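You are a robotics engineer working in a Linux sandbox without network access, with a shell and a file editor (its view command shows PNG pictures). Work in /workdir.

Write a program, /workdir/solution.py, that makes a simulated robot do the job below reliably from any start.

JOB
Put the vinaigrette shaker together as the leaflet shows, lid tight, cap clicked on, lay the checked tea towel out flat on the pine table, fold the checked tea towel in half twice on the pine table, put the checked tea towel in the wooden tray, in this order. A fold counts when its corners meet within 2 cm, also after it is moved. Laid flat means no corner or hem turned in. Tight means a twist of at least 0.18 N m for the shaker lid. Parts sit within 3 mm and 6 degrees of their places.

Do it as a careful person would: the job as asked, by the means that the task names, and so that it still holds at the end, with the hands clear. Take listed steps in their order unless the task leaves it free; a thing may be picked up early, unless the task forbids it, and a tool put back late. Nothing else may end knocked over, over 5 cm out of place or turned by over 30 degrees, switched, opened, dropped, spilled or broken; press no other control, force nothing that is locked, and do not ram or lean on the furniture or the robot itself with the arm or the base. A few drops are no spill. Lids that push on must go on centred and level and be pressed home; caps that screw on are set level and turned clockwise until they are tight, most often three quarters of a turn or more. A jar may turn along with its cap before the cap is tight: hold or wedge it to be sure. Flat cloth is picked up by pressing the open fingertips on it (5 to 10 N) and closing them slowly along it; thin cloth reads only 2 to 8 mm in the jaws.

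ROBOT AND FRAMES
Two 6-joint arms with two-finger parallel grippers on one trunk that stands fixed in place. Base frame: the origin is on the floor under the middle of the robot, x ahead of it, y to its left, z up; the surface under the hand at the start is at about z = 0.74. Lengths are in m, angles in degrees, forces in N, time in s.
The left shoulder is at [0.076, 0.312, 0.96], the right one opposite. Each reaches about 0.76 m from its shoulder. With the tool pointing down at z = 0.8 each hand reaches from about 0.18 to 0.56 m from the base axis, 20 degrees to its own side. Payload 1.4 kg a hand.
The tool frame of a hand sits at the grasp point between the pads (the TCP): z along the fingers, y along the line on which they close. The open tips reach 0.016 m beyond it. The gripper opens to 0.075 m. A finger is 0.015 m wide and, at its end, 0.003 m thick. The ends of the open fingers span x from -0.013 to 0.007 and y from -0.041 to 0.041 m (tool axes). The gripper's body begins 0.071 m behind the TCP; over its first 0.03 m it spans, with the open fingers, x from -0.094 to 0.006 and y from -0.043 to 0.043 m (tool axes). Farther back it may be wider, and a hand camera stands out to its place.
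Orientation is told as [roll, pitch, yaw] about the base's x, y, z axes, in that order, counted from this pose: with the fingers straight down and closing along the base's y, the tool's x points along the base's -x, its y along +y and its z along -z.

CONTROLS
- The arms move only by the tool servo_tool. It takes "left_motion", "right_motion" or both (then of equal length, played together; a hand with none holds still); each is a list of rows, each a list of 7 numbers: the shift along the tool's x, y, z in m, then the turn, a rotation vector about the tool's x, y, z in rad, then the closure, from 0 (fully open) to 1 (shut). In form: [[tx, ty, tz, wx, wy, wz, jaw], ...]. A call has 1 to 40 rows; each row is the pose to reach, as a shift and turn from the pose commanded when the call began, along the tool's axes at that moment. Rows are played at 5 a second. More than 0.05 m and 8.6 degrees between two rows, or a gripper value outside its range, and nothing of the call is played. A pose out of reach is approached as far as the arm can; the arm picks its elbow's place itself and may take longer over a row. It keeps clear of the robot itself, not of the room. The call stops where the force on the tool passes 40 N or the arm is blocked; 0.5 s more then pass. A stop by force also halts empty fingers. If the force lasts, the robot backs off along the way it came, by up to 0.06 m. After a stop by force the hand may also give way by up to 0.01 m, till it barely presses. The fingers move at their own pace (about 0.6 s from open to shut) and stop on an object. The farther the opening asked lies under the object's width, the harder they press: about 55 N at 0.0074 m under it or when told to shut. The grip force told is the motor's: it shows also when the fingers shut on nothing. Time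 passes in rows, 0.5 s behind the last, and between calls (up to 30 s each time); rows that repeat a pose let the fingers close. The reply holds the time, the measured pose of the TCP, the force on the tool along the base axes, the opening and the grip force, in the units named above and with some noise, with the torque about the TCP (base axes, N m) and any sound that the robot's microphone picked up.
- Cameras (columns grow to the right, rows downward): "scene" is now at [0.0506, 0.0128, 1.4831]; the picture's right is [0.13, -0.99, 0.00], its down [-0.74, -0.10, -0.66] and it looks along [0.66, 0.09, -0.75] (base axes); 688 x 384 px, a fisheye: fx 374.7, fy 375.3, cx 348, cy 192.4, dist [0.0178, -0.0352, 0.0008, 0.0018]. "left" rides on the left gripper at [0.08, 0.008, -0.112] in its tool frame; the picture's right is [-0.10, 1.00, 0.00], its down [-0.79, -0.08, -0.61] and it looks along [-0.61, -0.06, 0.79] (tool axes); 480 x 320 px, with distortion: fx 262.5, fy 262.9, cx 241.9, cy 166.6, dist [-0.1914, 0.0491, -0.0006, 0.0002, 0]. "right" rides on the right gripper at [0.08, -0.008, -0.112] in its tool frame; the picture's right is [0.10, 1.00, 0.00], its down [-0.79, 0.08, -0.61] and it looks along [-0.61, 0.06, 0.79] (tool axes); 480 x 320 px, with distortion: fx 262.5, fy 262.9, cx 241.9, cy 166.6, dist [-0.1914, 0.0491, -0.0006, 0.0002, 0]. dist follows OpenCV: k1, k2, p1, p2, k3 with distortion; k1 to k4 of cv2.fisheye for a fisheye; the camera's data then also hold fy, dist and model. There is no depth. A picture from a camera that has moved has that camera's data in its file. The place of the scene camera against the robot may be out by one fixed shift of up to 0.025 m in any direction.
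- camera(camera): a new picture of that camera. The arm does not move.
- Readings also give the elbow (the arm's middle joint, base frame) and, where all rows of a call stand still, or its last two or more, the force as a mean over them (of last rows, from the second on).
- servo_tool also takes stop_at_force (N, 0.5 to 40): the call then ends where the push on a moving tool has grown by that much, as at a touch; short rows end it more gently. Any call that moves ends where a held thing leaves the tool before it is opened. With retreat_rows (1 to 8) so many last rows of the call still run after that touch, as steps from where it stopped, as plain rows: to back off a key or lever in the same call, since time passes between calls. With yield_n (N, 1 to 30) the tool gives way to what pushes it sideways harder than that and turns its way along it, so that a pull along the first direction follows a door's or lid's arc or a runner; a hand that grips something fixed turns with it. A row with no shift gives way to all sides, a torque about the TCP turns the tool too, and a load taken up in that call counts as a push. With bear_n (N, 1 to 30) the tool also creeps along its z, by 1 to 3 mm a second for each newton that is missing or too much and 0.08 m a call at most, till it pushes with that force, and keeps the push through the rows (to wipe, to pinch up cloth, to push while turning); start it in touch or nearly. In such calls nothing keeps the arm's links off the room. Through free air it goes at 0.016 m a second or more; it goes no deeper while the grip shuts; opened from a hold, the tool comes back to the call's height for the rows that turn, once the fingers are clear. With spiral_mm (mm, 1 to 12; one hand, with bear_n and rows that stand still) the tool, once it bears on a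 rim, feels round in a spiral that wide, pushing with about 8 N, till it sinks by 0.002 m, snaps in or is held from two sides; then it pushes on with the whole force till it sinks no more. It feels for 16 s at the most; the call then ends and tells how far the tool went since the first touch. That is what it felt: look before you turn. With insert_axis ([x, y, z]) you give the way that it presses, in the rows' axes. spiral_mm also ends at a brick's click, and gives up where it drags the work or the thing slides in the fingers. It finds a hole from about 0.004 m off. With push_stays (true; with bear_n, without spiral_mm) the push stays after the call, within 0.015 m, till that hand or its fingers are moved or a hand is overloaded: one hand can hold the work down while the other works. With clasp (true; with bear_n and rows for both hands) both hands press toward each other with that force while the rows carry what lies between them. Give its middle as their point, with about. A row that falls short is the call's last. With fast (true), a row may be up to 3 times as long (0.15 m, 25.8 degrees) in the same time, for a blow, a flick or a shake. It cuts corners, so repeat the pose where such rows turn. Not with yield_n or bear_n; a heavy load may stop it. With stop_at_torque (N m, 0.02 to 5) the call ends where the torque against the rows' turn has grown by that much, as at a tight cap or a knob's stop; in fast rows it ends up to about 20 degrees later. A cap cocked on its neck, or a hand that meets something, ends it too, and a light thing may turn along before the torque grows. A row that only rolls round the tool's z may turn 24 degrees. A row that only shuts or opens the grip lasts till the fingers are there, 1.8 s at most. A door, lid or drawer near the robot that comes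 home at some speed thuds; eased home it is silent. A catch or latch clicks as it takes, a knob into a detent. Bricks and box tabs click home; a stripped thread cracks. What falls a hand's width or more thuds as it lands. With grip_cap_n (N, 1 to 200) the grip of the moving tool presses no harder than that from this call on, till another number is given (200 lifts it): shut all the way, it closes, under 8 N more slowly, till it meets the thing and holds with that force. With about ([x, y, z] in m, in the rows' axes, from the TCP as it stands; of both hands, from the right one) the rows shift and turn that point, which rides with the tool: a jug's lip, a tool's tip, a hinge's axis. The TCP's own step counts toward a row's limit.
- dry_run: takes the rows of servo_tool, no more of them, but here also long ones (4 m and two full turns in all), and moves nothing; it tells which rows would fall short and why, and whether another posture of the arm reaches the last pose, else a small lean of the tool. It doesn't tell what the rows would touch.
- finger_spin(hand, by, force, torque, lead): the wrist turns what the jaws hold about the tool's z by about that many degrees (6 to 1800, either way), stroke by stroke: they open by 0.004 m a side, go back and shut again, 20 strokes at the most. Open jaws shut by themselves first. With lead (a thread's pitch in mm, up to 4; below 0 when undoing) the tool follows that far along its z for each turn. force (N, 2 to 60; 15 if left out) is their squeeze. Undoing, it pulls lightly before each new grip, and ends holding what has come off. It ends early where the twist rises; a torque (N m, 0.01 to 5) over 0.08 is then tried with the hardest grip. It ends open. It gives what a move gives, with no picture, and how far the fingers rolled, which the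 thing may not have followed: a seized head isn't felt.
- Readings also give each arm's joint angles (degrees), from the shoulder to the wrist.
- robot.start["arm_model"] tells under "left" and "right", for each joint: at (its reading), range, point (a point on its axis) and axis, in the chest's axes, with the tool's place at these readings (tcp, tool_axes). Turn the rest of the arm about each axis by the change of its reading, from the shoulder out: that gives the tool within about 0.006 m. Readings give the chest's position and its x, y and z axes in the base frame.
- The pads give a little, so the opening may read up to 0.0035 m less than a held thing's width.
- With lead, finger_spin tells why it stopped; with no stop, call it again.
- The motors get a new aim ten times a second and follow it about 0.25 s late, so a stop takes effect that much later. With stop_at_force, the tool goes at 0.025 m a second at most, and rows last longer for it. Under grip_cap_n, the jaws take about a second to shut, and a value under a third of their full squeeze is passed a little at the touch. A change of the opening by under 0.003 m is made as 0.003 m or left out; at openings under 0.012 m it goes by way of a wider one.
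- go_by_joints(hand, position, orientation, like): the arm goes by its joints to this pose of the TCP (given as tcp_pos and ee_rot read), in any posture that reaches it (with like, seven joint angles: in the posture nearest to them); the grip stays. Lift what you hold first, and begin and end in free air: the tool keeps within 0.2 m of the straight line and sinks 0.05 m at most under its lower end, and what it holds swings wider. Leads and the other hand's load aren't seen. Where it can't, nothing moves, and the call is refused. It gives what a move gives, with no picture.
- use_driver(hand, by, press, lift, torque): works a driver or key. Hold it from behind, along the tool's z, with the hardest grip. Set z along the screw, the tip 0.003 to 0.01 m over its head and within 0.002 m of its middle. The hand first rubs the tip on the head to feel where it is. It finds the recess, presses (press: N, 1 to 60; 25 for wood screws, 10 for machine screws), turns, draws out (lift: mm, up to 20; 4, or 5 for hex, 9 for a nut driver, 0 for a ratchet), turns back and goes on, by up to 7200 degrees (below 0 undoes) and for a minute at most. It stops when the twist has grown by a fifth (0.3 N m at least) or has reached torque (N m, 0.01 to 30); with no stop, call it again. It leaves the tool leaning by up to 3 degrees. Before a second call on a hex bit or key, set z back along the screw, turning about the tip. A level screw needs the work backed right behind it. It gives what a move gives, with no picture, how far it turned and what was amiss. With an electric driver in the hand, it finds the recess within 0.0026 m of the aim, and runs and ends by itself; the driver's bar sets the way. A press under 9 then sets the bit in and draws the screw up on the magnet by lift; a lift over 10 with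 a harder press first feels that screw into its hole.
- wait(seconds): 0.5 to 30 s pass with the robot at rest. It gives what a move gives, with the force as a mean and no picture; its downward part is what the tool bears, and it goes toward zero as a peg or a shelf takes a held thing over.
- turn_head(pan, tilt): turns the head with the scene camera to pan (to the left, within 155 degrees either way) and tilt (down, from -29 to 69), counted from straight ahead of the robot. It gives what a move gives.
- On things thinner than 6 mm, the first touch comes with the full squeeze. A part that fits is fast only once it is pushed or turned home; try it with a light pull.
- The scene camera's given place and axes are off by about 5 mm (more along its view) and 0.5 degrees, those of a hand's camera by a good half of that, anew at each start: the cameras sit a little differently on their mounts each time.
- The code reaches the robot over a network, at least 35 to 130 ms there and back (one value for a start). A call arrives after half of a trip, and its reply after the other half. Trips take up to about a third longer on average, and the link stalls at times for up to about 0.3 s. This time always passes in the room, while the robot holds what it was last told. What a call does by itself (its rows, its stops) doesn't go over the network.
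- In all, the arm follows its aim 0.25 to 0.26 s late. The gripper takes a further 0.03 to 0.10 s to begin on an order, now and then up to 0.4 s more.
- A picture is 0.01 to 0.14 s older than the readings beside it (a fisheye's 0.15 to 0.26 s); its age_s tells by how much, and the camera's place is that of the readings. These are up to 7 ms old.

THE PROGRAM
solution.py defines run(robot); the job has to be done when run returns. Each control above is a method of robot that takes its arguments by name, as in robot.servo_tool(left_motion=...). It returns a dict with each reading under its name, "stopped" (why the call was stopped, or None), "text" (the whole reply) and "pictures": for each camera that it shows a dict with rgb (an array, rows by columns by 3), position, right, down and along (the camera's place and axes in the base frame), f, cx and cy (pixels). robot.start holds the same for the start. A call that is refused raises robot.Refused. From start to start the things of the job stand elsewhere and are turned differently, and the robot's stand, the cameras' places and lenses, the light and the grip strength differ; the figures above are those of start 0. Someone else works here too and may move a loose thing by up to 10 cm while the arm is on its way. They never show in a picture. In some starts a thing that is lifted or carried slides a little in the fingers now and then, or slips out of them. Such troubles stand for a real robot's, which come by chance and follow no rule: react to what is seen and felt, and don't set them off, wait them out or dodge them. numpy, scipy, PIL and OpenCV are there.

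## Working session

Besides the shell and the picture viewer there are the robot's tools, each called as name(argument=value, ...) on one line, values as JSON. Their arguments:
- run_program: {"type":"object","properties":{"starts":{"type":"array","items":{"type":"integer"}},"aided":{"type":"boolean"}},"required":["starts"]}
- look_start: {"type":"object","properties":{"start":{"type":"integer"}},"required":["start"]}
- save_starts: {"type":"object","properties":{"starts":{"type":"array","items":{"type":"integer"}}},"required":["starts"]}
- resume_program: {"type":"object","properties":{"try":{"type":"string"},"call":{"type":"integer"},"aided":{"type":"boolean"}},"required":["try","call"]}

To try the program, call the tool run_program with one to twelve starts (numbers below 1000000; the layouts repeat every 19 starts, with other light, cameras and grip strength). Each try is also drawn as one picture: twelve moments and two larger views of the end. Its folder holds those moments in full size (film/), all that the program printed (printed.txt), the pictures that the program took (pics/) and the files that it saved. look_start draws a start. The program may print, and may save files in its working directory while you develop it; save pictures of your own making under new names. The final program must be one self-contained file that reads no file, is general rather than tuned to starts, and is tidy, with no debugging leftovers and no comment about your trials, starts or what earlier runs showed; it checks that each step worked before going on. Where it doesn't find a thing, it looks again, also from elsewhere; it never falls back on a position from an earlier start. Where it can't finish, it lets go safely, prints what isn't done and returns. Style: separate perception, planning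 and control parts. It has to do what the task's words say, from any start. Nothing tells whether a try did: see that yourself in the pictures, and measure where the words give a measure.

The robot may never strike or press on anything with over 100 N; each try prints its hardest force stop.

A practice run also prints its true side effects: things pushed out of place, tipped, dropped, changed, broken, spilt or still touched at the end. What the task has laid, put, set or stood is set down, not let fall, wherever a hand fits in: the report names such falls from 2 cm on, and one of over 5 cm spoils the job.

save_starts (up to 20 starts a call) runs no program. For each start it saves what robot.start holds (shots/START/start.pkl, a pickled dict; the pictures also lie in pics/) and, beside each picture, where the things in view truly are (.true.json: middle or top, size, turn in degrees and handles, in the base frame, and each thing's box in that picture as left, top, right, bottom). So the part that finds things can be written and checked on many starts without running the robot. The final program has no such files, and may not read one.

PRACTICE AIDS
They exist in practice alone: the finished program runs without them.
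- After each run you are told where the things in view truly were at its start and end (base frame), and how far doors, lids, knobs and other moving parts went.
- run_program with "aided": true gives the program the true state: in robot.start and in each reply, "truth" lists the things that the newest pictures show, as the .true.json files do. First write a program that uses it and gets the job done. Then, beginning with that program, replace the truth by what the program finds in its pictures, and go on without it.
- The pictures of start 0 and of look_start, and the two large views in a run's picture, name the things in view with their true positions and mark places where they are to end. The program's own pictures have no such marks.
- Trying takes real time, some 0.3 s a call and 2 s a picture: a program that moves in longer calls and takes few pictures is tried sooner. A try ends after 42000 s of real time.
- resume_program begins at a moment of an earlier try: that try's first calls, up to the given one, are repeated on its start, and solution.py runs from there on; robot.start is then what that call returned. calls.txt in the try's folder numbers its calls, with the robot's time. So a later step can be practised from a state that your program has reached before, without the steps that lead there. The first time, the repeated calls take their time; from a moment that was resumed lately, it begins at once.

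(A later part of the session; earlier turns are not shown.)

View /workdir/view/a.png

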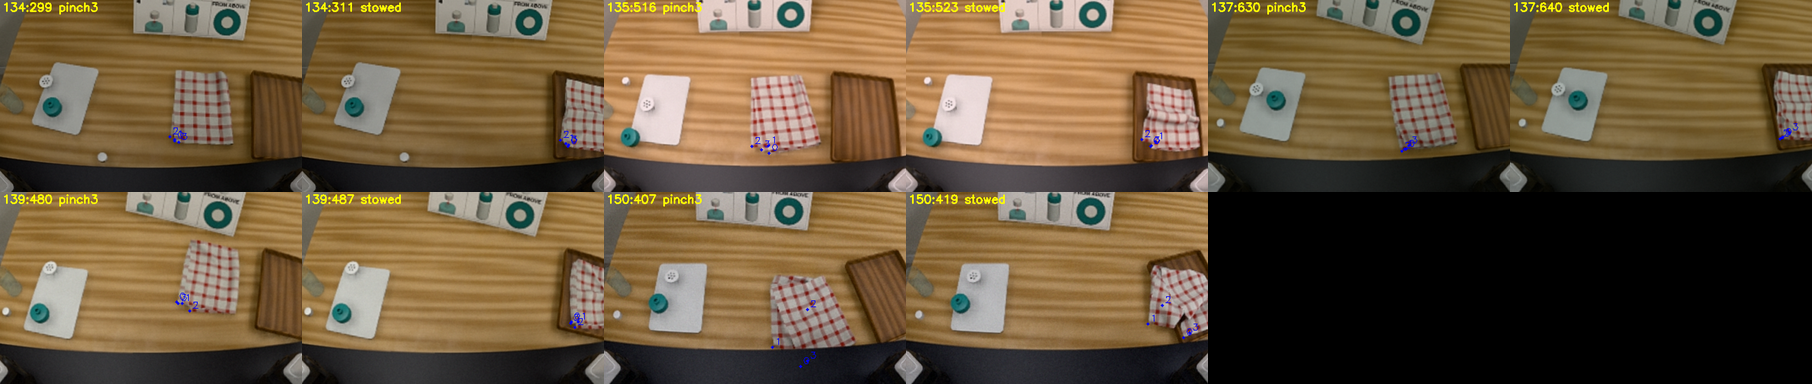

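```bash
cd /workdir/dev; cat > src/64_stow.py <<'EOF'


class Stower(ClothHandler):
    """Moves the folded towel into the tray without letting it hang. The sheet's axis runs from its corners to its crease."""

    ROOM, BITE, LIFT = 0.12, 0.02, 0.05

    def slide(self, sheet, place, turn):
        """Presses on the towel, slides its middle to a place and turns it there."""
        right, yaw = self.rig.right, np.clip(-turn, -60, 90)
        poses = {right: tips_at(sheet.at(0, 0), tool_axes(yaw))}
        self.hover(poses)
        self.press_on(poses, WIDEST, 8, 0.005)
        for shift, angle in (place - sheet.at(0, 0), 0), (0, turn / 2), (0, turn / 2):
            self.level([right], WIDEST)
            pose = right.target.shifted(shift + UP * 0.0008 * (right.force[2] - 7))
            self.rig.straight({right: pose.turned(rotation(UP * angle), pose.to_base(TIPS))}, pace=0.012, push={right: right.load}, free=False)
            trace("slid", right.force)  #DBG
        self.rig.relax(right)
        self.release(right, gap=WIDEST)
        park(self.rig, right)

    def square_up(self, sheet):
        """Brings the towel to lie beside the tray, with its crease toward it."""
        tray = self.layout.tray
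        for _ in range(4):
            place, turn = tray.at(0, TRAY_SIZE[1] / 2 + self.ROOM + sheet.half(0)), wrap(tray.yaw - 90 - sheet.yaw)
            trace("square", mm(sheet.at(0, 0) - place), round(turn), two(sheet.yaw), level=0)  #DBG
            if abs(turn) < 6 and norm(sheet.at(0, 0) - place) < 0.02:
                return sheet
            self.slide(sheet, place, turn)
            sheet = Sheet(self.survey(), sheet.yaw + 0.85 * turn)
        raise Trouble("the folded towel does not slide into place")

    def take_crease(self, sheet):
        """Slides a finger under the middle of the crease and shuts the hand on all four layers."""
        right, inward, edge = self.rig.right, -heading(sheet.yaw), sheet.at(sheet.size[0] / 2, 0)
        way = rotation(UP * 25) @ inward
        start = scooping(edge - way * 0.025 + inward * 0.01, sheet.yaw + 90, 0.04)
        self.rig.travel(right, start.raised(0.04), hold=0)
        sag = self.press_on({right: start}, 0.04, 4.5, 0.005)[right]
        spy("edge", right)  #DBG
        for step, push in ((0, 0.8 * way - 2 * UP), (0.03, 1.5 * (way - UP))):
            self.rig.straight({right: right.pose.shifted(way * step)}, pace=0.005, least=2, push={right: push}, free=False, stop_at_force=15)
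        spy("under", right); trace("under", mm((right.pose.p - start.p) @ inward - 0.013), two(sheet.yaw), mm(C().mean(0)), level=0)  #DBG
        self.rig.straight({right: right.pose.raised(0.003)}, least=2, free=False)
        self.work_jaws({right: right.target.shifted(-right.target.R[:, 1] * 0.01)}, 0, rows=4)
        self.grips[right] = Grip(station_of(right), sheet.yaw + 180, sag)
        spy("shut", right); trace("shut", right.opening, two(sheet.yaw), mm(C().mean(0)), level=0)  #DBG
        self.check_grips()

    def draw_in(self):
        """Draws the towel low over the tray's wall."""
        right, tray, wall = self.rig.right, self.layout.tray, TRAY_SIZE[1] / 2
        way = [(wall + 0.07, 0.7 * self.LIFT), (wall, self.LIFT), (0.05, self.LIFT), (0, 0.9 * self.LIFT), (self.BITE + 0.02 - wall, 0.03)]
        for across, height in way:
            self.carry({right: [self.grips[right].station(tray.at(0.005, across, TABLE + height), tray.yaw + 90, heading(tray.yaw - 90) * 10)]}, 0.012)
            spy("on"); trace("on", mm(across), two(tray.yaw - 90), level=0)  #DBG
        self.grips.clear()
        self.work_jaws({right: right.target}, 0.022, rows=4)
        self.rig.straight({right: right.target.backed(0.035)}, pace=0.006, hold=0)
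        self.release(right, gap=0.022)
        park(self.rig, right)

    def stow(self, sheet):
        sheet = self.square_up(sheet)
        mark("turned", self)  #DBG
        self.take_crease(sheet)
        self.draw_in()
        sheet = Sheet(self.survey(), self.layout.tray.yaw - 90)
        trace("stowed", mm(sheet.size), mm(sheet.sides()), two(sheet.yaw), level=0)  #DBG
EOF
B='ORD[0]=np.array([1,0,2,3]); job.stow(Sheet(job.survey(),0))'
python3 dry.py y9.py Stower 'S=Sheet(job.survey(),0); job.slide(S,job.layout.tray.at(0,0.33),-100); S=Sheet(job.survey(),-90); job.take_crease(S); job.draw_in()' 133_start159:fold2 2>&1 | tail -15; ./mk.sh y9.py Stower "$B" 133_start159:fold2
```

```text
[0] under 14 [[-1 -5] [-5 -2] [-2 6]] z [1 6 1 1] max 12 [319, -116, 742]
[0] shut 0.004 [[-1 -5] [-5 -2] [-2 6]] z [1 6 1 1] max 12 [319, -116, 742]
  close right [ 0.376 -0.217  0.787] 0.001
[0] on 188 [[0 -5] [-5 -3] [-3 6]] z [1 6 1 1] max 12
[0] on 118 [[0 -5] [-5 -3] [-3 6]] z [1 6 1 1] max 12
[0] on 50 [[0 -5] [-5 -3] [-3 6]] z [1 6 1 1] max 12
[0] on 0 [[0 -5] [-5 -3] [-3 6]] z [1 6 1 1] max 12
[0] on -77 [[0 -5] [-5 -3] [-3 6]] z [1 6 1 1] max 12
rows 280
resume 133_start159 call 335 t 830.4
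```

resume_program(try="133_start159", call=335, aided=true)

```text
start 159: the program ran to its end; ended at 962 s after 69 calls; force stops 0; side effects: none; picture: runs/134_start159/film.png
truly, at the start (base frame, m): vinaigrette shaker middle [0.412, 0.199, 0.807], turned 68.0 degrees; strainer insert middle [0.397, 0.331, 0.754], turned -109.0 degrees; shaker lid middle [0.308, 0.271, 0.766], turned 86.0 degrees; spout cap middle [0.28, 0.192, 0.753], turned -58.0 degrees; checked tea towel middle [0.34, -0.112, 0.767], its own corners [[0.363, -0.172, 0.741], [0.219, -0.064, 0.741], [0.258, -0.163, 0.745], [0.501, -0.062, 0.741]], 16% lying open; pine table top [0.535, -0.1, 0.74], turned -90.0 degrees; linen tray top [0.331, -0.417, 0.745], turned -102.0 degrees; prep board middle [0.312, 0.282, 0.743], turned -100.0 degrees; wooden tray middle [0.331, -0.417, 0.755], turned -102.0 degrees
truly, at the end (base frame, m): vinaigrette shaker middle [0.346, 0.449, 0.8], turned 108.0 degrees; strainer insert middle [0.397, 0.331, 0.754], turned -109.0 degrees; shaker lid middle [0.315, 0.288, 0.766], turned 83.0 degrees; spout cap middle [0.242, 0.142, 0.753], turned 121.0 degrees; checked tea towel middle [0.325, -0.421, 0.748], its own corners [[0.238, -0.307, 0.753], [0.236, -0.304, 0.748], [0.24, -0.306, 0.747], [0.236, -0.308, 0.746]], 26% lying open; pine table top [0.535, -0.1, 0.74], turned -90.0 degrees; linen tray top [0.331, -0.417, 0.745], turned -102.0 degrees; wooden tray middle [0.331, -0.417, 0.755], turned -102.0 degrees; prep board middle [0.312, 0.282, 0.743], turned -100.0 degrees
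[336] square [23, 94, 0] -99 [[5 -1] [3 4] [11 1]] z [6 1 1 1] max 12
[356] square [-6, 7, 0] -29 [[9 -13] [8 -9] [15 -11]] z [7 1 1 1] max 20
[376] square [-2, 7, 0] -4 [[9 -13] [7 -8] [16 -11]] z [7 1 1 1] max 20
[384] under 12 [[10 -13] [8 -8] [17 -11]] z [7 1 1 1] max 21 [276, 12, 742]
[387] shut 0.0036 [[10 -13] [7 -8] [15 -10]] z [7 1 1 1] max 19 [274, 11, 742]
[389] on 188 [[9 -13] [7 -8] [15 -10]] z [7 1 1 1] max 19
[391] on 118 [[8 -13] [7 -8] [14 -10]] z [7 1 1 1] max 19
[393] on 50 [[3 -7] [3 -3] [10 -6]] z [7 1 1 1] max 13
[395] on 0 [[7 -4] [7 1] [8 -1]] z [14 8 3 5] max 13
[397] on -77 [[0 -3] [0 1] [3 -3]] z [13 8 7 6] max 8
[404] stowed [186, 254] [177, 241] [[-2 -3] [-2 2] [2 -2]] z [13 8 7 6] max 7
real 394 calls 404
```

```bash
cd /workdir/dev; grep -E "slid|level|pressed" ../runs/134_start159/trace.txt | cut -c1-220; python3 p.py 134 5 0.65 0 0
```

```text
[341] pressed [([-3, -2, 4], (7.5))]
[342] level [[34, 15]]
[343] slid [1.96 3.93 3.89]
[344] level [[52, 15]]
[345] slid [ 1.57  2.34 11.95]
[349] level [[-35, -32, -24, -24, -6]]
[350] slid [3.35 1.45 3.57]
[360] pressed [([0, -1, 4], (6.7))]
[363] level [[18, 20, 17, 14]]
[364] slid [-2.73  0.08  6.23]
[368] level [[-23, -17, -23, -20, -4]]
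[369] slid [1.66 1.32 6.61]
[369] level [[9]]
[370] slid [2.71 1.37 3.34]
[380] pressed [([4, 0, 2], (5.2))]
13
```

View /workdir/view/a.png

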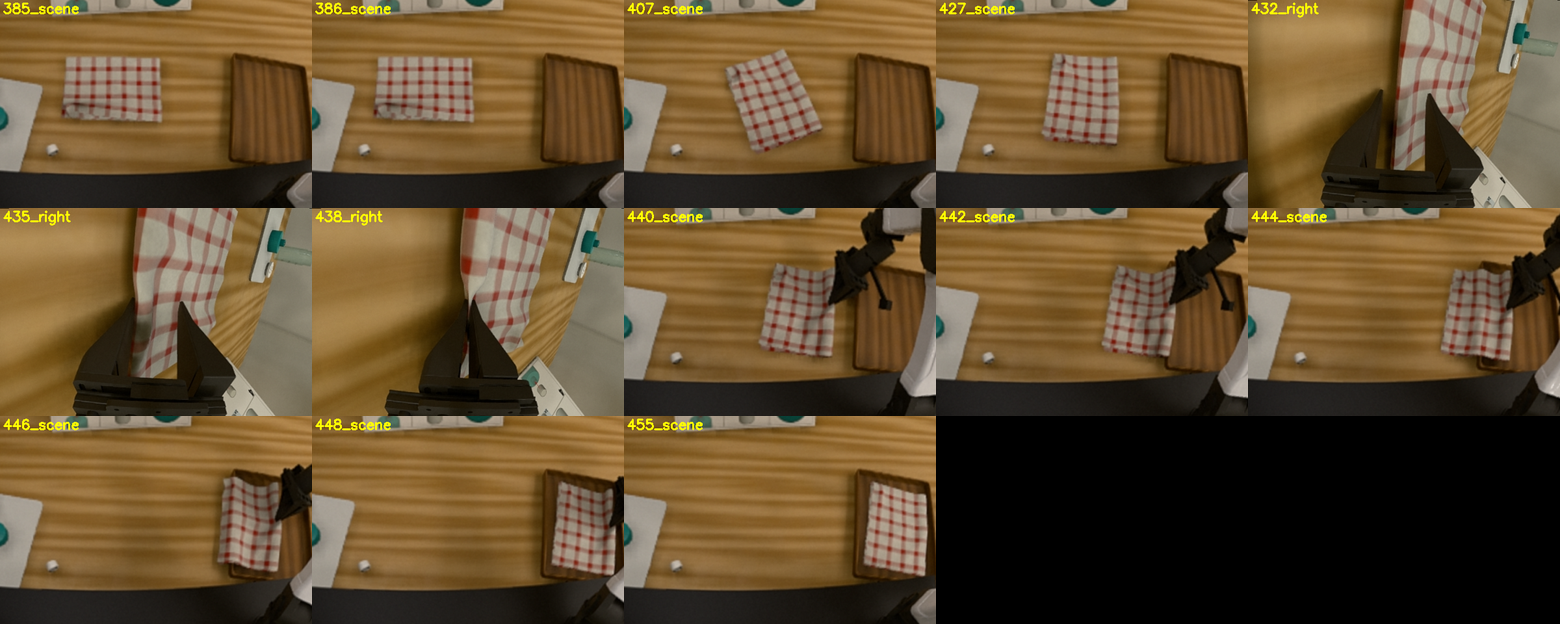

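```bash
cd /workdir/dev; cp -r src src_bak_134; cat a1.py; python3 a1.py 109 | cut -c1-420
```

```text
import re,glob,sys,numpy as np
rows={}
for f in sorted(g for p in sys.argv[1:] for g in glob.glob(f'../runs/{p}*/trace.txt')):
    s=f.split('/')[2][9:]; prev=None; act=[]
    for l in open(f):
        w=l.split()
        if len(w)<2: continue
        if w[1]=='laid':
            o=float(w[4]); c=np.array([float(x) for x in re.findall(r'-?\d\.\d*',l.split('top')[1])[1:]]).reshape(4,3)
            sd=np.linalg.norm(c-np.roll(c,-1,0),axis=1); df=np.round((np.array([.495,.35,.495,.35])-sd)*1000).astype(int)
            if prev and act: rows.setdefault(act[-1],[]).append(f"{s}:{w[0][1:-1]} {prev[0]}({prev[1]})>{o}({df.max()})")
            prev=(o,df.max()); act=['open:none']
        elif w[1]=='pass': act.append(w[3]+w[2])
        elif w[1]=='patted': act.append('pat')
        elif w[1]=='hang' and act[-1].startswith('open'): act.append('open:lay'+last)
        elif w[1]=='shown': last=w[2]
        elif w[1]=='TROUBLE': act.append('T:'+' '.join(w[2:8]))
        elif w[1]=='flat': prev=None
for k,v in sorted(rows.items()): print(k,len(v),'|',' | '.join(v))
T:the left hand has no hold 2 | 155:161 0.62(180)>0.38(240) | 164:332 0.99(6)>0.52(145)
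T:the right hand has no hold 3 | 152:208 0.96(14)>0.39(224) | 152:277 0.39(224)>0.19(283) | 161:284 0.95(39)>0.47(207)
astride-1 2 | 156:341 0.98(29)>0.97(42) | 163:428 0.97(24)>0.97(8)
astride1 11 | 153:275 0.98(29)>0.99(10) | 154:258 0.89(114)>0.98(12) | 156:219 0.96(50)>0.99(23) | 156:277 0.98(16)>0.97(28) | 156:378 0.97(42)>0.93(28) | 163:356 0.97(17)>0.95(23) | 164:259 0.89(59)>0.97(36) | 166:222 0.99(19)>0.97(45) | 166:280 0.97(44)>0.93(48) | 166:312 0.93(48)>0.96(16) | 167:218 0.98(16)>1.0(2)
blunt-1 2 | 153:222 0.93(56)>0.97(33) | 155:336 0.88(57)>0.93(33)
blunt1 3 | 153:176 0.81(142)>0.93(56) | 155:304 0.98(27)>0.88(57) | 161:222 0.98(18)>0.95(39)
open:lay1 14 | 152:154 0.16(317)>0.96(12) | 153:138 0.17(322)>0.81(142) | 154:207 0.16(320)>0.89(114) | 155:246 0.38(240)>0.95(42) | 156:159 0.17(309)>0.95(57) | 158:259 0.35(200)>0.98(2) | 159:189 0.36(183)>0.97(9) | 161:169 0.17(316)>0.96(26) | 161:371 0.47(207)>0.69(149) | 163:165 0.16(318)>0.63(228) | 163:289 0.41(152)>0.97(17) | 164:217 0.16(319)>0.89(59) | 166:164 0.16(318)>0.92(41) | 167:161 0.17(316)>0.95(32)
open:none 5 | 152:333 0.19(283)>0.36(158) | 155:134 0.15(323)>0.62(180) | 158:185 0.16(319)>0.35(200) | 159:117 0.16(315)>0.36(183) | 163:208 0.63(228)>0.41(152)
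pat 19 | 152:179 0.96(12)>0.96(14) | 153:245 0.97(33)>0.98(29) | 153:297 0.99(10)>0.99(7) | 154:281 0.98(12)>0.99(4) | 155:270 0.95(42)>0.98(27) | 156:183 0.95(57)>0.96(50) | 156:243 0.99(23)>0.98(16) | 156:300 0.97(28)>0.98(29) | 158:283 0.98(2)>0.98(1) | 159:214 0.97(9)>1.0(3) | 161:192 0.96(26)>0.98(18) | 163:381 0.95(23)>0.97(24) | 164:282 0.97(36)>0.99(6) | 166:189 0.92(41)>0.99(19) | 166:245 0.97(45)>0.97(44) |
```

```bash
cd /workdir/dev; cat > c4.py <<'EOF'
"""c4.py RUN : top views of nearly flat states"""
from env import *
ims=[]
for d in sorted(glob.glob(f'/workdir/runs/{sys.argv[1]}*')):
    r=d.split('/')[-1]
    if len(sys.argv)>2 and r[9:] not in sys.argv[2].split(','): continue
    L=load_log(r); act=''
    for l in L['lines']:
        w=l.split()
        if len(w)<2: continue
        if w[1] in('pass','patted','shown'): act={'pass':'P'+w[2],'patted':'pat','shown':'open'}[w[1]]
        if w[1]=='laid' and float(w[4])>0.9:
            n=int(w[0][1:-1]); v=[v for v in L['views'] if v.fisheye and v.call<=n][-1]; c=np.array(v.truth['checked tea towel']['own_corners']); m=c.mean(0)
            g=Grid((m[0]-0.21,m[0]+0.21),(m[1]-0.29,m[1]+0.29),0.002)
            im=np.ascontiguousarray(v.from_above(v.rgb,g)); im=np.clip(im*(230/np.percentile(im,99)),0,255).astype(np.uint8)
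            for p in c: cv2.circle(im,tuple(g.cells(p)[::-1].round().astype(int).tolist()),2,(0,0,255),-1)
            im=np.ascontiguousarray(im[::-1,::-1]); cv2.putText(im,f"{r[9:]}:{n} {act} {w[4]}",(50,110),0,0.6,(0,0,0),2); ims.append(im[:210,:290])
print(len(ims)); show(ims[:36],6,1.0)
EOF
python3 c4.py 109 156,163,166,153,164,161,155
```

```text
34
```

View /workdir/view/a.png

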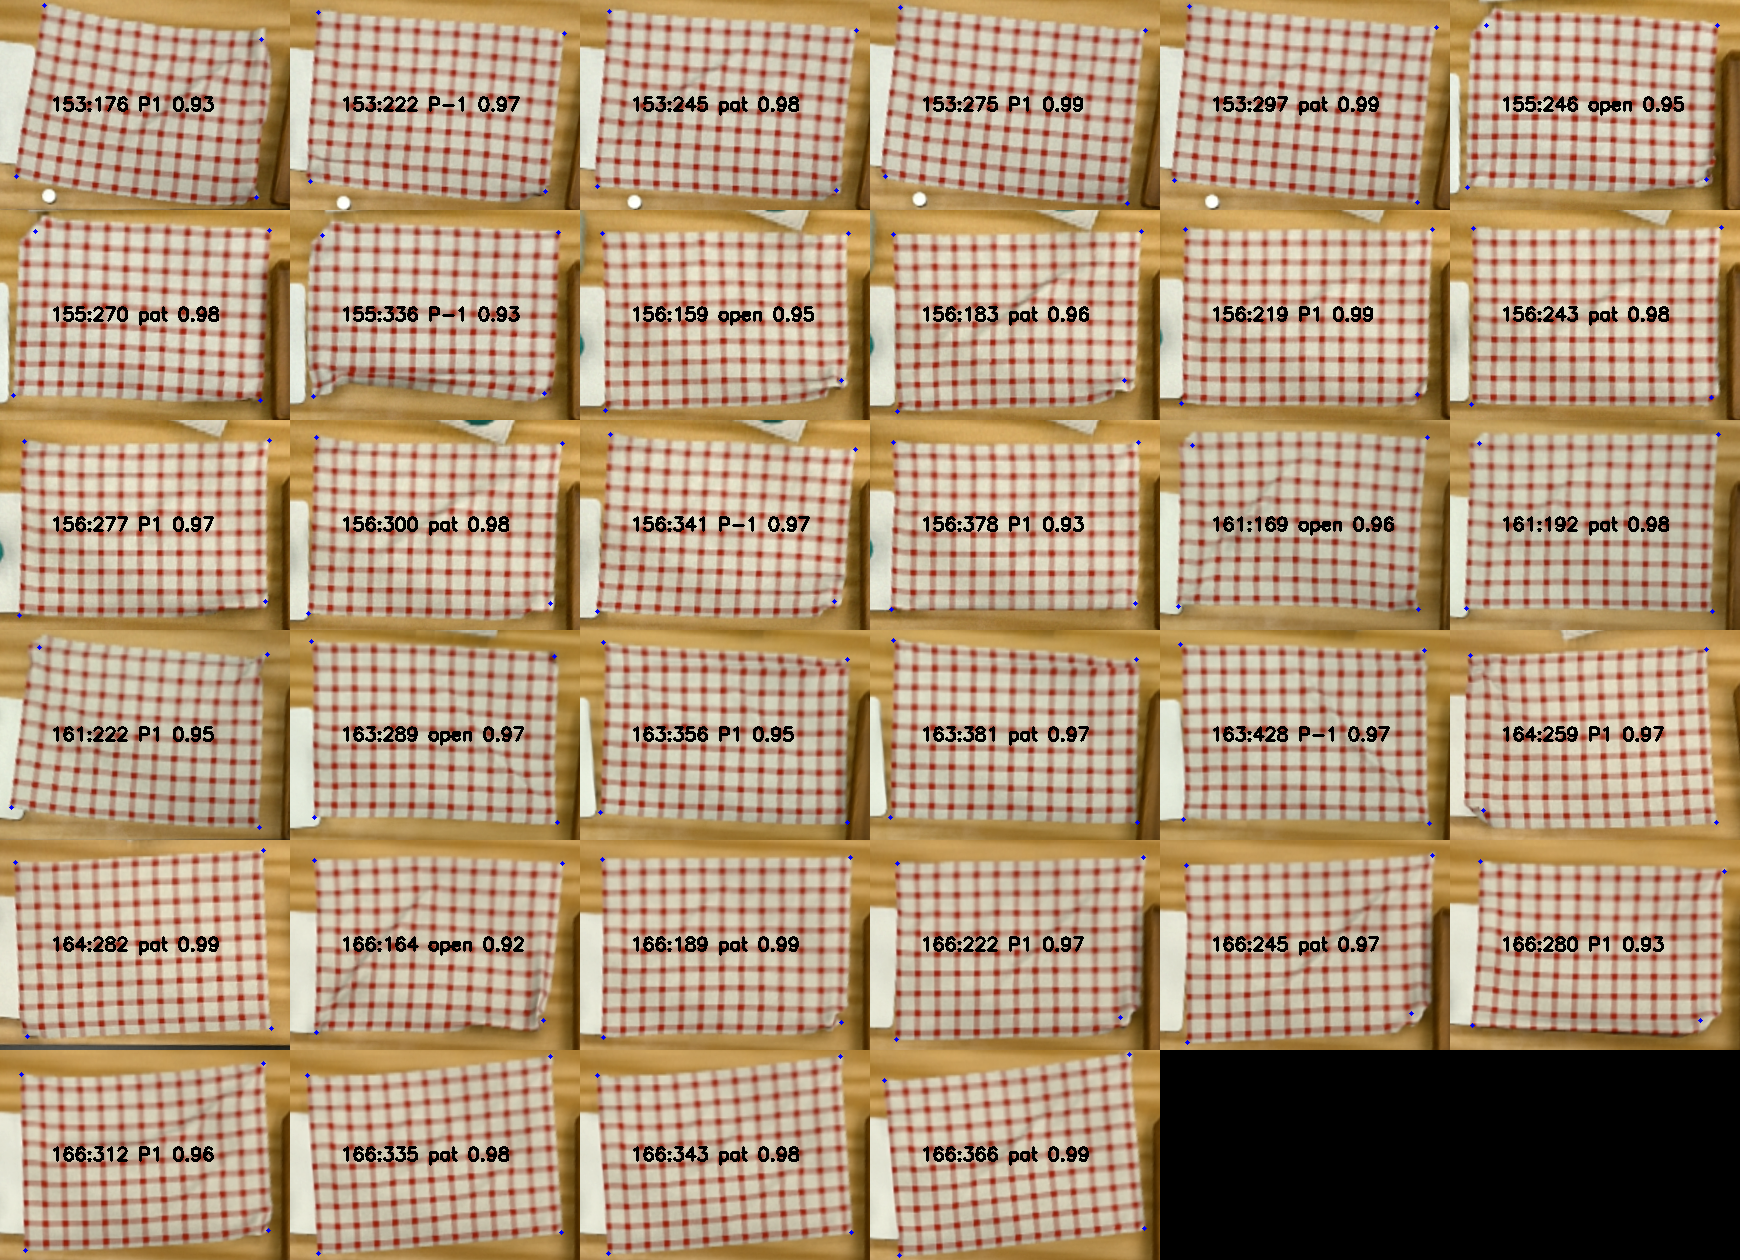

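```bash
cd /workdir/dev; for s in 156 166 153; do grep -E "\] (hang|landed|pass|laid) " ../runs/109_start$s/trace.txt | cut -c1-150; done; python3 w2.py 109_start156,109_start166 hang 5 0.65
```

```text
[80] laid 0 open 0.17 top 0.817 [ 0.394 -0.236  0.741] [ 0.241 -0.13   0.741] [ 0.279 -0.227  0.749] [ 0.556 -0.156  0.741]
[149] hang [[559, -316, 49], [607, 160, 34], [558, 163, 327], [578, -303, 320]] []
[151] landed [[575, -322, 1], [583, 172, 5], [239, 168, 28], [274, -301, 1]] []
[159] laid 1 open 0.95 top 0.759 [ 0.582 -0.321  0.741] [0.583 0.172 0.745] [0.228 0.165 0.741] [ 0.289 -0.307  0.741]
[183] laid 2 open 0.96 top 0.757 [ 0.586 -0.328  0.741] [0.58  0.169 0.745] [0.225 0.16  0.741] [ 0.288 -0.294  0.741]
[201] pass 1 astride
[208] hang [[201, -320, 332], [181, 174, 342], [192, 174, 1], [216, -303, 23]] []
[210] landed [[559, -329, 11], [545, 160, 36], [225, 182, 10], [236, -296, 1]] []
[219] laid 3 open 0.99 top 0.752 [ 0.574 -0.332  0.745] [0.575 0.161 0.748] [0.226 0.169 0.746] [ 0.244 -0.303  0.741]
[243] laid 4 open 0.98 top 0.751 [ 0.584 -0.338  0.744] [0.582 0.157 0.748] [0.231 0.16  0.741] [ 0.245 -0.319  0.741]
[259] pass 1 astride
[265] hang [[206, -318, 335], [197, 172, 339], [247, 155, 4], [205, -302, 24]] []
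[267] landed [[567, -326, 11], [561, 158, 41], [231, 177, 7], [256, -316, 7]] []
[277] laid 5 open 0.97 top 0.755 [ 0.581 -0.323  0.745] [0.58  0.166 0.748] [0.232 0.176 0.747] [ 0.259 -0.315  0.747]
[300] laid 6 open 0.98 top 0.754 [ 0.59  -0.341  0.745] [0.603 0.15  0.746] [0.25  0.166 0.748] [ 0.27  -0.318  0.744]
[322] pass -1 astride
[330] hang [[586, -339, 25], [595, 151, 4], [572, 154, 297], [583, -320, 325]] []
[332] landed [[573, -345, 4], [604, 150, 10], [247, 167, 14], [281, -305, 8]] []
[341] laid 7 open 0.97 top 0.754 [ 0.574 -0.341  0.744] [0.603 0.15  0.749] [0.249 0.176 0.749] [ 0.269 -0.299  0.741]
[358] pass 1 astride
[366] hang [[201, -319, 340], [195, 173, 333], [231, 161, 1], [202, -312, 28]] []
[368] landed [[562, -327, 16], [565, 163, 38], [237, 176, 1], [249, -311, 4]] []
[378] laid 8 open 0.93 top 0.755 [ 0.573 -0.317  0.746] [0.572 0.172 0.747] [0.238 0.177 0.741] [ 0.251 -0.311  0.744]
[84] laid 0 open 0.16 top 0.831 [ 0.392 -0.19   0.741] [ 0.242 -0.096  0.741] [ 0.293 -0.183  0.745] [ 0.542 -0.084  0.741]
[154] hang [[619, -341, 42], [625, 120, 40], [585, 110, 336], [612, -337, 346]] []
[156] landed [[578, -373, 1], [583, 124, 7], [254, 108, 40], [268, -332, 4]] []
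[164] laid 1 open 0.92 top 0.766 [ 0.577 -0.372  0.741] [0.583 0.124 0.747] [0.239 0.12  0.763] [ 0.264 -0.333  0.741]
[189] laid 2 open 0.99 top 0.757 [ 0.592 -0.368  0.741] [0.588 0.129 0.747] [0.233 0.127 0.752] [ 0.262 -0.349  0.741]
[204] pass 1 astride
[211] hang [[203, -369, 332], [203, 120, 325], [200, 113, 1], [214, -365, 14]] []
[213] landed [[565, -384, 17], [550, 109, 15], [210, 113, 2], [255, -342, 1]] []
[222] laid 3 open 0.97 top 0.762 [ 0.579 -0.393  0.746] [0.567 0.1   0.748] [0.215 0.102 0.741] [ 0.26  -0.346  0.741]
[245] laid 4 open 0.97 top 0.759 [ 0.59  -0.392  0.746] [0.569 0.1   0.747] [0.215 0.098 0.741] [ 0.274 -0.349  0.741]
[260] pass 1 astride
[269] hang [[190, -356, 316], [210, 134, 320], [193, 143, 1], [210, -337, 8]] []
[271] landed [[542, -359, 0], [554, 127, 15], [238, 143, 1], [249, -312, 1]] []
[280] laid 5 open 0.93 top 0.76 [ 0.547 -0.36   0.741] [0.567 0.128 0.743] [0.238 0.143 0.741] [ 0.249 -0.312  0.741]
[295] pass 1 astride
[302] hang [[190, -347, 345], [204, 122, 317], [188, 124, 1], [218, -346, 24]] []
[304] landed [[546, -351, 23], [547, 120, 9], [207, 129, 1], [241, -348, 1]] []
[312] laid 6 open 0.96 top 0.754 [ 0.58  -0.355  0.742] [0.557 0.128 0.741] [0.206 0.12  0.741] [ 0.246 -0.365  0.741]
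[335] laid 7 open 0.98 top 0.75 [ 0.594 -0.344  0.744] [0.555 0.143 0.741] [0.2   0.121 0.741] [ 0.243 -0.366  0.741]
[343] laid 0 open 0.98 top 0.75 [ 0.594 -0.344  0.744] [0.555 0.143 0.741] [0.2   0.121 0.741] [ 0.243 -0.366  0.741]
[366] laid 1 open 0.99 top 0.753 [ 0.609 -0.346  0.745] [0.557 0.145 0.741] [0.207 0.115 0.741] [ 0.26  -0.376  0.741]
[408] laid 0 open 0.28 top 0.787 [ 0.425 -0.31   0.741] [ 0.437 -0.301  0.741] [0.403 0.011 0.741] [0.392 0.009 0.742]
[59] laid 0 open 0.17 top 0.82 [ 0.364 -0.182  0.741] [ 0.237 -0.065  0.741] [ 0.257 -0.157  0.745] [ 0.544 -0.13   0.741]
[128] hang [[528, -254, 79], [646, 168, 53], [606, 165, 341], [629, -295, 333]] []
[130] landed [[496, -263, 1], [606, 166, 9], [301, 200, 29], [265, -257, 1]] []
[138] laid 1 open 0.81 top 0.765 [ 0.494 -0.264  0.741] [0.605 0.164 0.749] [0.27  0.205 0.753] [ 0.287 -0.25   0.755]
[158] pass 1 blunt
[165] hang [[182, -219, 318], [192, 203, 344], [236, 207, 4], [175, -266, 15]] []
[167] landed [[515, -261, 1], [569, 149, 27], [250, 210, 12], [206, -268, 1]] []
[176] laid 2 open 0.93 top 0.766 [ 0.526 -0.281  0.741] [0.595 0.152 0.748] [0.253 0.208 0.754] [ 0.21  -0.271  0.741]
[204] pass -1 blunt
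[212] hang [[624, -265, 1], [645, 214, 65], [594, 154, 337], [626, -293, 300]] []
[214] landed [[554, -298, 1], [595, 194, 8], [290, 189, 41], [243, -254, 9]] []
[222] laid 3 open 0.97 top 0.759 [ 0.552 -0.298  0.741] [0.595 0.194 0.748] [0.257 0.21  0.758] [ 0.237 -0.261  0.746]
[245] laid 4 open 0.98 top 0.754 [ 0.556 -0.3    0.741] [0.595 0.194 0.747] [0.245 0.218 0.752] [ 0.237 -0.26   0.741]
[257] pass 1 astride
[264] hang [[198, -272, 335], [180, 223, 346], [214, 214, 4], [204, -263, 28]] []
[266] landed [[538, -308, 11], [566, 175, 28], [249, 213, 16], [201, -277, 1]] []
[275] laid 5 open 0.99 top 0.76 [ 0.549 -0.309  0.746] [0.596 0.181 0.751] [0.258 0.212 0.76 ] [ 0.204 -0.272  0.741]
[297] laid 6 open 0.99 top 0.756 [ 0.56  -0.306  0.745] [0.602 0.188 0.753] [0.255 0.218 0.756] [ 0.21  -0.268  0.741]
[428] laid 0 open 0.28 top 0.765 [ 0.296 -0.121  0.741] [ 0.283 -0.099  0.741] [ 0.28  -0.102  0.741] [ 0.294 -0.132  0.741]
9
```

View /workdir/view/a.png

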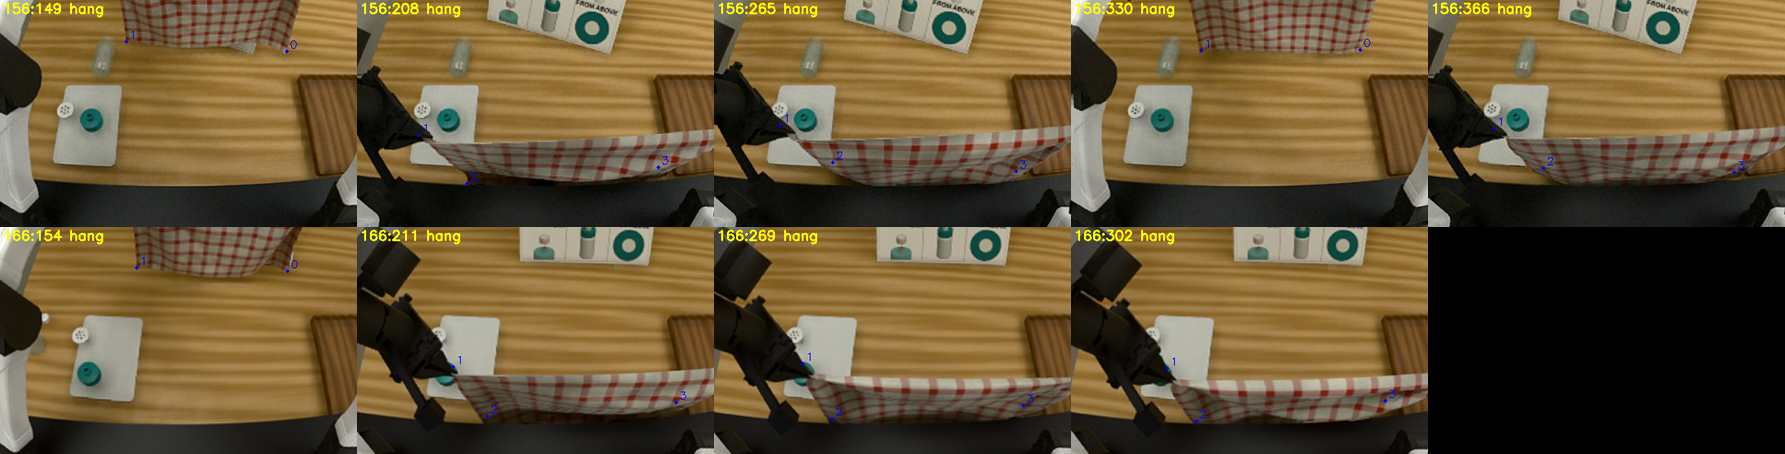

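```bash
cd /workdir/dev; cat > c5.py <<'EOF'
"""c5.py RUN starts : close hand views of curled corners"""
from env import *
ims=[]
for d in sorted(glob.glob(f'/workdir/runs/{sys.argv[1]}*')):
    r=d.split('/')[-1]
    if len(sys.argv)>2 and r[9:] not in sys.argv[2].split(','): continue
    L=load_log(r)
    for v in L['views']:
        t=v.truth.get('checked tea towel')
        if v.fisheye or not t or t['lies_open']<0.9: continue
        c=np.array(t['own_corners']); sd=np.array([.495,.35,.495,.35])-norm(c-np.roll(c,-1,0))
        for k in range(4):
            if sd[k]+sd[k-1]>0.026 and min(sd[k],sd[k-1])>0.004 and norm(c[k]-v.pose.p)<0.24:
                x,y=v.project(c[k]).round().astype(int)
                if 60<x<420 and 60<y<260:
                    im=cv2.resize(v.rgb[y-60:y+60,x-60:x+60],None,fx=2.6,fy=2.6,interpolation=cv2.INTER_CUBIC); im=np.clip(im*(230/np.percentile(im,99)),0,255).astype(np.uint8); cv2.circle(im,(156,156),3,(0,0,255),-1)
                    cv2.putText(im,f"{r[9:]}:{v.call} c{k} z{mm(c[k,2]-TABLE)} {mm(sd[k])},{mm(sd[k-1])}",(4,20),0,0.6,(255,255,0),2); ims.append(im)
print(len(ims)); show(ims[:25],5,1.0)
EOF
python3 c5.py 109
```

```text
40
```

View /workdir/view/a.png

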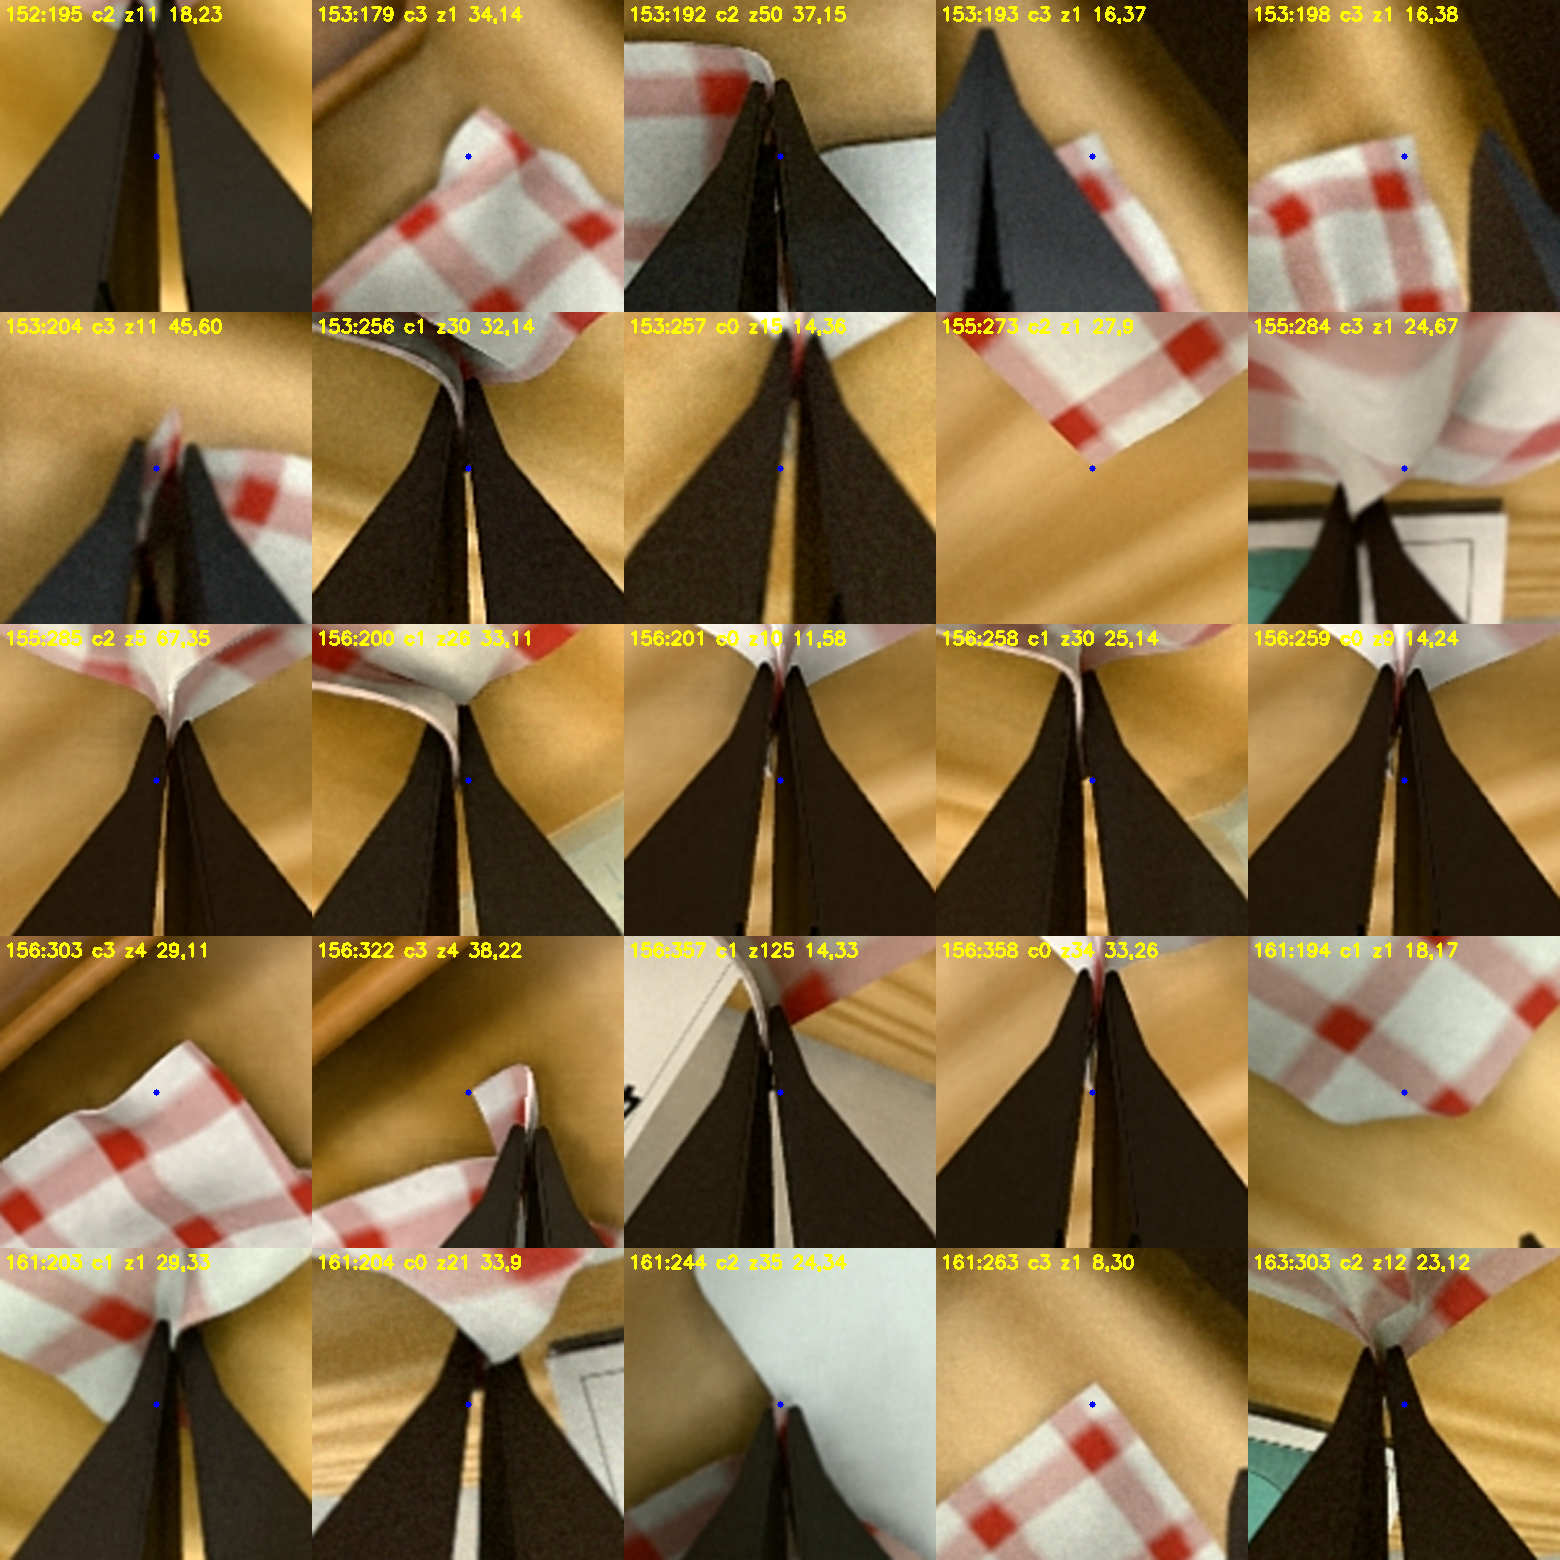

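```bash
cd /workdir/dev; cat > c6.py <<'EOF'
import re,glob,sys
rows=[]
for f in sorted(g for p in sys.argv[1:] for g in glob.glob(f'../runs/{p}*/trace.txt')):
    s=f.split('/')[2][9:]; cor={}; lev=pr=''
    for l in open(f):
        w=l.split()
        if len(w)<2: continue
        if w[1]=='corner': cor[w[2]]=' '.join(w[3:]).replace(',','')
        if w[1]=='ridge': cor={}
        if w[1]=='level': lev=' '.join(w[2:]).replace(',','')
        if w[1]=='pressed': pr=' '.join(w[2:]).replace(',','').replace('(','').replace(')','')
        if w[1]=='pinched' and cor:
            for a in eval(l.split('pinched')[1]):
                if a[0] in cor and 'True' in cor[a[0]]: rows.append((a[0],a[2],a[3],a[1],s+w[0],cor[a[0]],pr,lev))
for side in ('left','right'):
    print(side,' '.join(f"{r[1]}/{r[2]}{'X' if r[3]<0.0003 else ''}" for r in sorted(rows) if r[0]==side))
for r in rows:
    if r[3]<0.0003: print(*r)
EOF
python3 c6.py 108 109 | cut -c1-900
```

```text
left -125/3 -117/8 -116/33 -115/2 -114/1X -112/7 -110/23 -108/24 -104/4 -104/7 -103/8 -103/40 -94/8 -83/26 -79/5 -76/16 -64/25 -63/1 -61/16 -55/40X -52/3 -50/40 -47/7 -46/9 -46/24 -44/15 -44/23 -40/32X -38/16 -26/0 -26/1 -25/0 -25/1 -25/1 -24/17 -23/3 -22/0 -21/9 -19/0 -19/1 -19/2 -17/0 -15/1 -14/0 -14/1 -7/19 -4/31X 4/1 10/4 15/1 18/1 23/3 38/16 39/35 42/34 44/24 44/40 45/0 46/24 47/1 47/1 47/16 47/32 49/32 49/41 50/1 50/6
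right -115/20 -63/10 -57/7 -53/7 -52/8 -48/15 -47/7 -47/8 -46/9X -46/15 -46/15 -46/39 -45/7X -45/24 -43/7X -43/15 -42/8 -42/24 -39/7 -39/8X -39/14 -39/15 -38/8 -37/7X -34/7X -33/24 -28/3 -28/30 -27/2 -24/1 -19/2 -11/39X -6/32 3/9 7/2 7/43 8/2 9/2 12/1 15/1 15/1 15/1 15/1 17/2 19/1 19/1 19/2X 19/33 20/1 20/1 20/1 21/1 21/1 22/3 22/3 24/1 24/1 25/1 25/1 26/1 26/26 27/1 27/2 29/1 29/9 30/1X 32/0 33/1 33/1 34/28X 36/41X 38/27 38/40X 40/17 42/30 43/25 43/27X 44/15 44/42 45/24 45/32 46/8 48/33 48/54X 49/1 50/1 51/17 54/17 54/40 57/18 62/42 64/41X 75/10 90/41 93/43 100/26 108/2 111/9 113/2 113/3 115/1 122/4 123/1 125/2 125/8 130/4 153/16
right -46 9 0.0 133[277] 87 True (86 [-2 2 0] {3: [4 1 1]}) [[-1 2 -3] 9.6 [1 -1 2] 8.0] [[-1 -1] [-33 -4]]
right -37 7 0.0 133[289] 87 True (94 [11 18 0] {3: [6 0 1]}) [[0 0 2] 7.2] [[-23 -5]]
right -39 8 0.0 134[144] 98 True (90 [-3 1 0] {3: [5 -2 3]}) [[-2 2 -1] 6.2 [-1 1 2] 6.4] [[-13 3] [-20 -9]]
right -11 39 0.0 134[379] 103 True (93 [-13 -2 0] {3: [11 4 9]}) [[-1 1 9] 7.8] [[-28 -24 -22 -6]]
right 43 27 0.0 142[238] 96 True (93 [-1 -2 0] {3: [5 1 1]}) [[6 -2 -6] 7.3 [11 8 8] 6.8] [[20 20 7] [8 10 5]]
right 34 28 0.0 142[253] 96 True (86 [-15 16 0] {3: [6 3 1]}) [[10 8 8] 6.7] [[-11 -10 -4]]
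left -114 1 0.0 142[466] 84 True (89 [-3 -5 0] {1: [3 4 1]}) [[0 0 1] 6.1] [[-14 17 -8]]
right 30 1 0.0 146[299] 109 True (109 [16 27 0] {3: [-1 -3 13]}) [[-2 1 5] 7.8] [[-2]]
right -45 7 0.0 154[226] 105 True (96 [3 0 0] {3: [3 -2 1]}) [[-1 2 -1] 8.6 [-1 3 4] 7.0] [[7 7 1 1] [-13 -11 -10 -6]]
right 48 54 0.0 161[245] 88 True (69 [-7 -9 0] {3: [6 7 1]}) [[3 -1 -1] 7.7 [1 0 10] 8.3] [[16 16 17 14 13 20 16 13 3] [11 9 6 1 3 1 5 4 3]]
right 38 40 0.0 161[258] 88 True (88 [-15 28 0] {3: [4 3 1]}) [[-1 1 9] 7.4] [[21 16 7]]
right 36 41 0.0 161[273] 88 True (88 [-8 6 0] {3: [6 4 1]}) [[-1 0 9] 7.9] [[24 22 7]]
right 19 2 0.0 161[341] 95 True (94 [11 2 0] {3: [2 1 1]}) [[0 2 5] 6.2] [[-3]]
right -43 7 0.0 163[304] 108 True (112 [1 1 0] {3: [-5 -1 22]}) [[-1 1 -1] 10.9 [-2 1 -1] 6.1] [[-14 -3] [-24 -7]]
right -34 7 0.0 163[322] 108 True (96 [11 12 0] {3: [-5 -1 22]}) [[-2 0 -2] 8.6] [[-10 -14 -10 -10 -14 -8]]
right 64 41 0.0 163[397] 96 True (90 [-2 -9 0] {0: [1 3 1]}) [[-1 -1 1] 8.8 [-1 0 11] 8.9] [[5 5 6 1] [24 20 14 0]]
left -40 32 0.0 164[296] 105 True (96 [-10 -6 0] {1: [8 -3 26]}) [[2 0 9] 6.9 [-3 -1 11] 6.1] [[22 15 8] [-9 -13 3]]
left -55 40 0.0 164[309] 105 True (102 [-8 -16 0] {1: [8 -3 26]}) [[-1 0 7] 6.2] [[19 13 -2]]
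left -4 31 0.0 164[321] 105 True (97 [3 0 0] {1: [7 -4 25]}) [[0 0 9] 6.6] [[15 5]]
```

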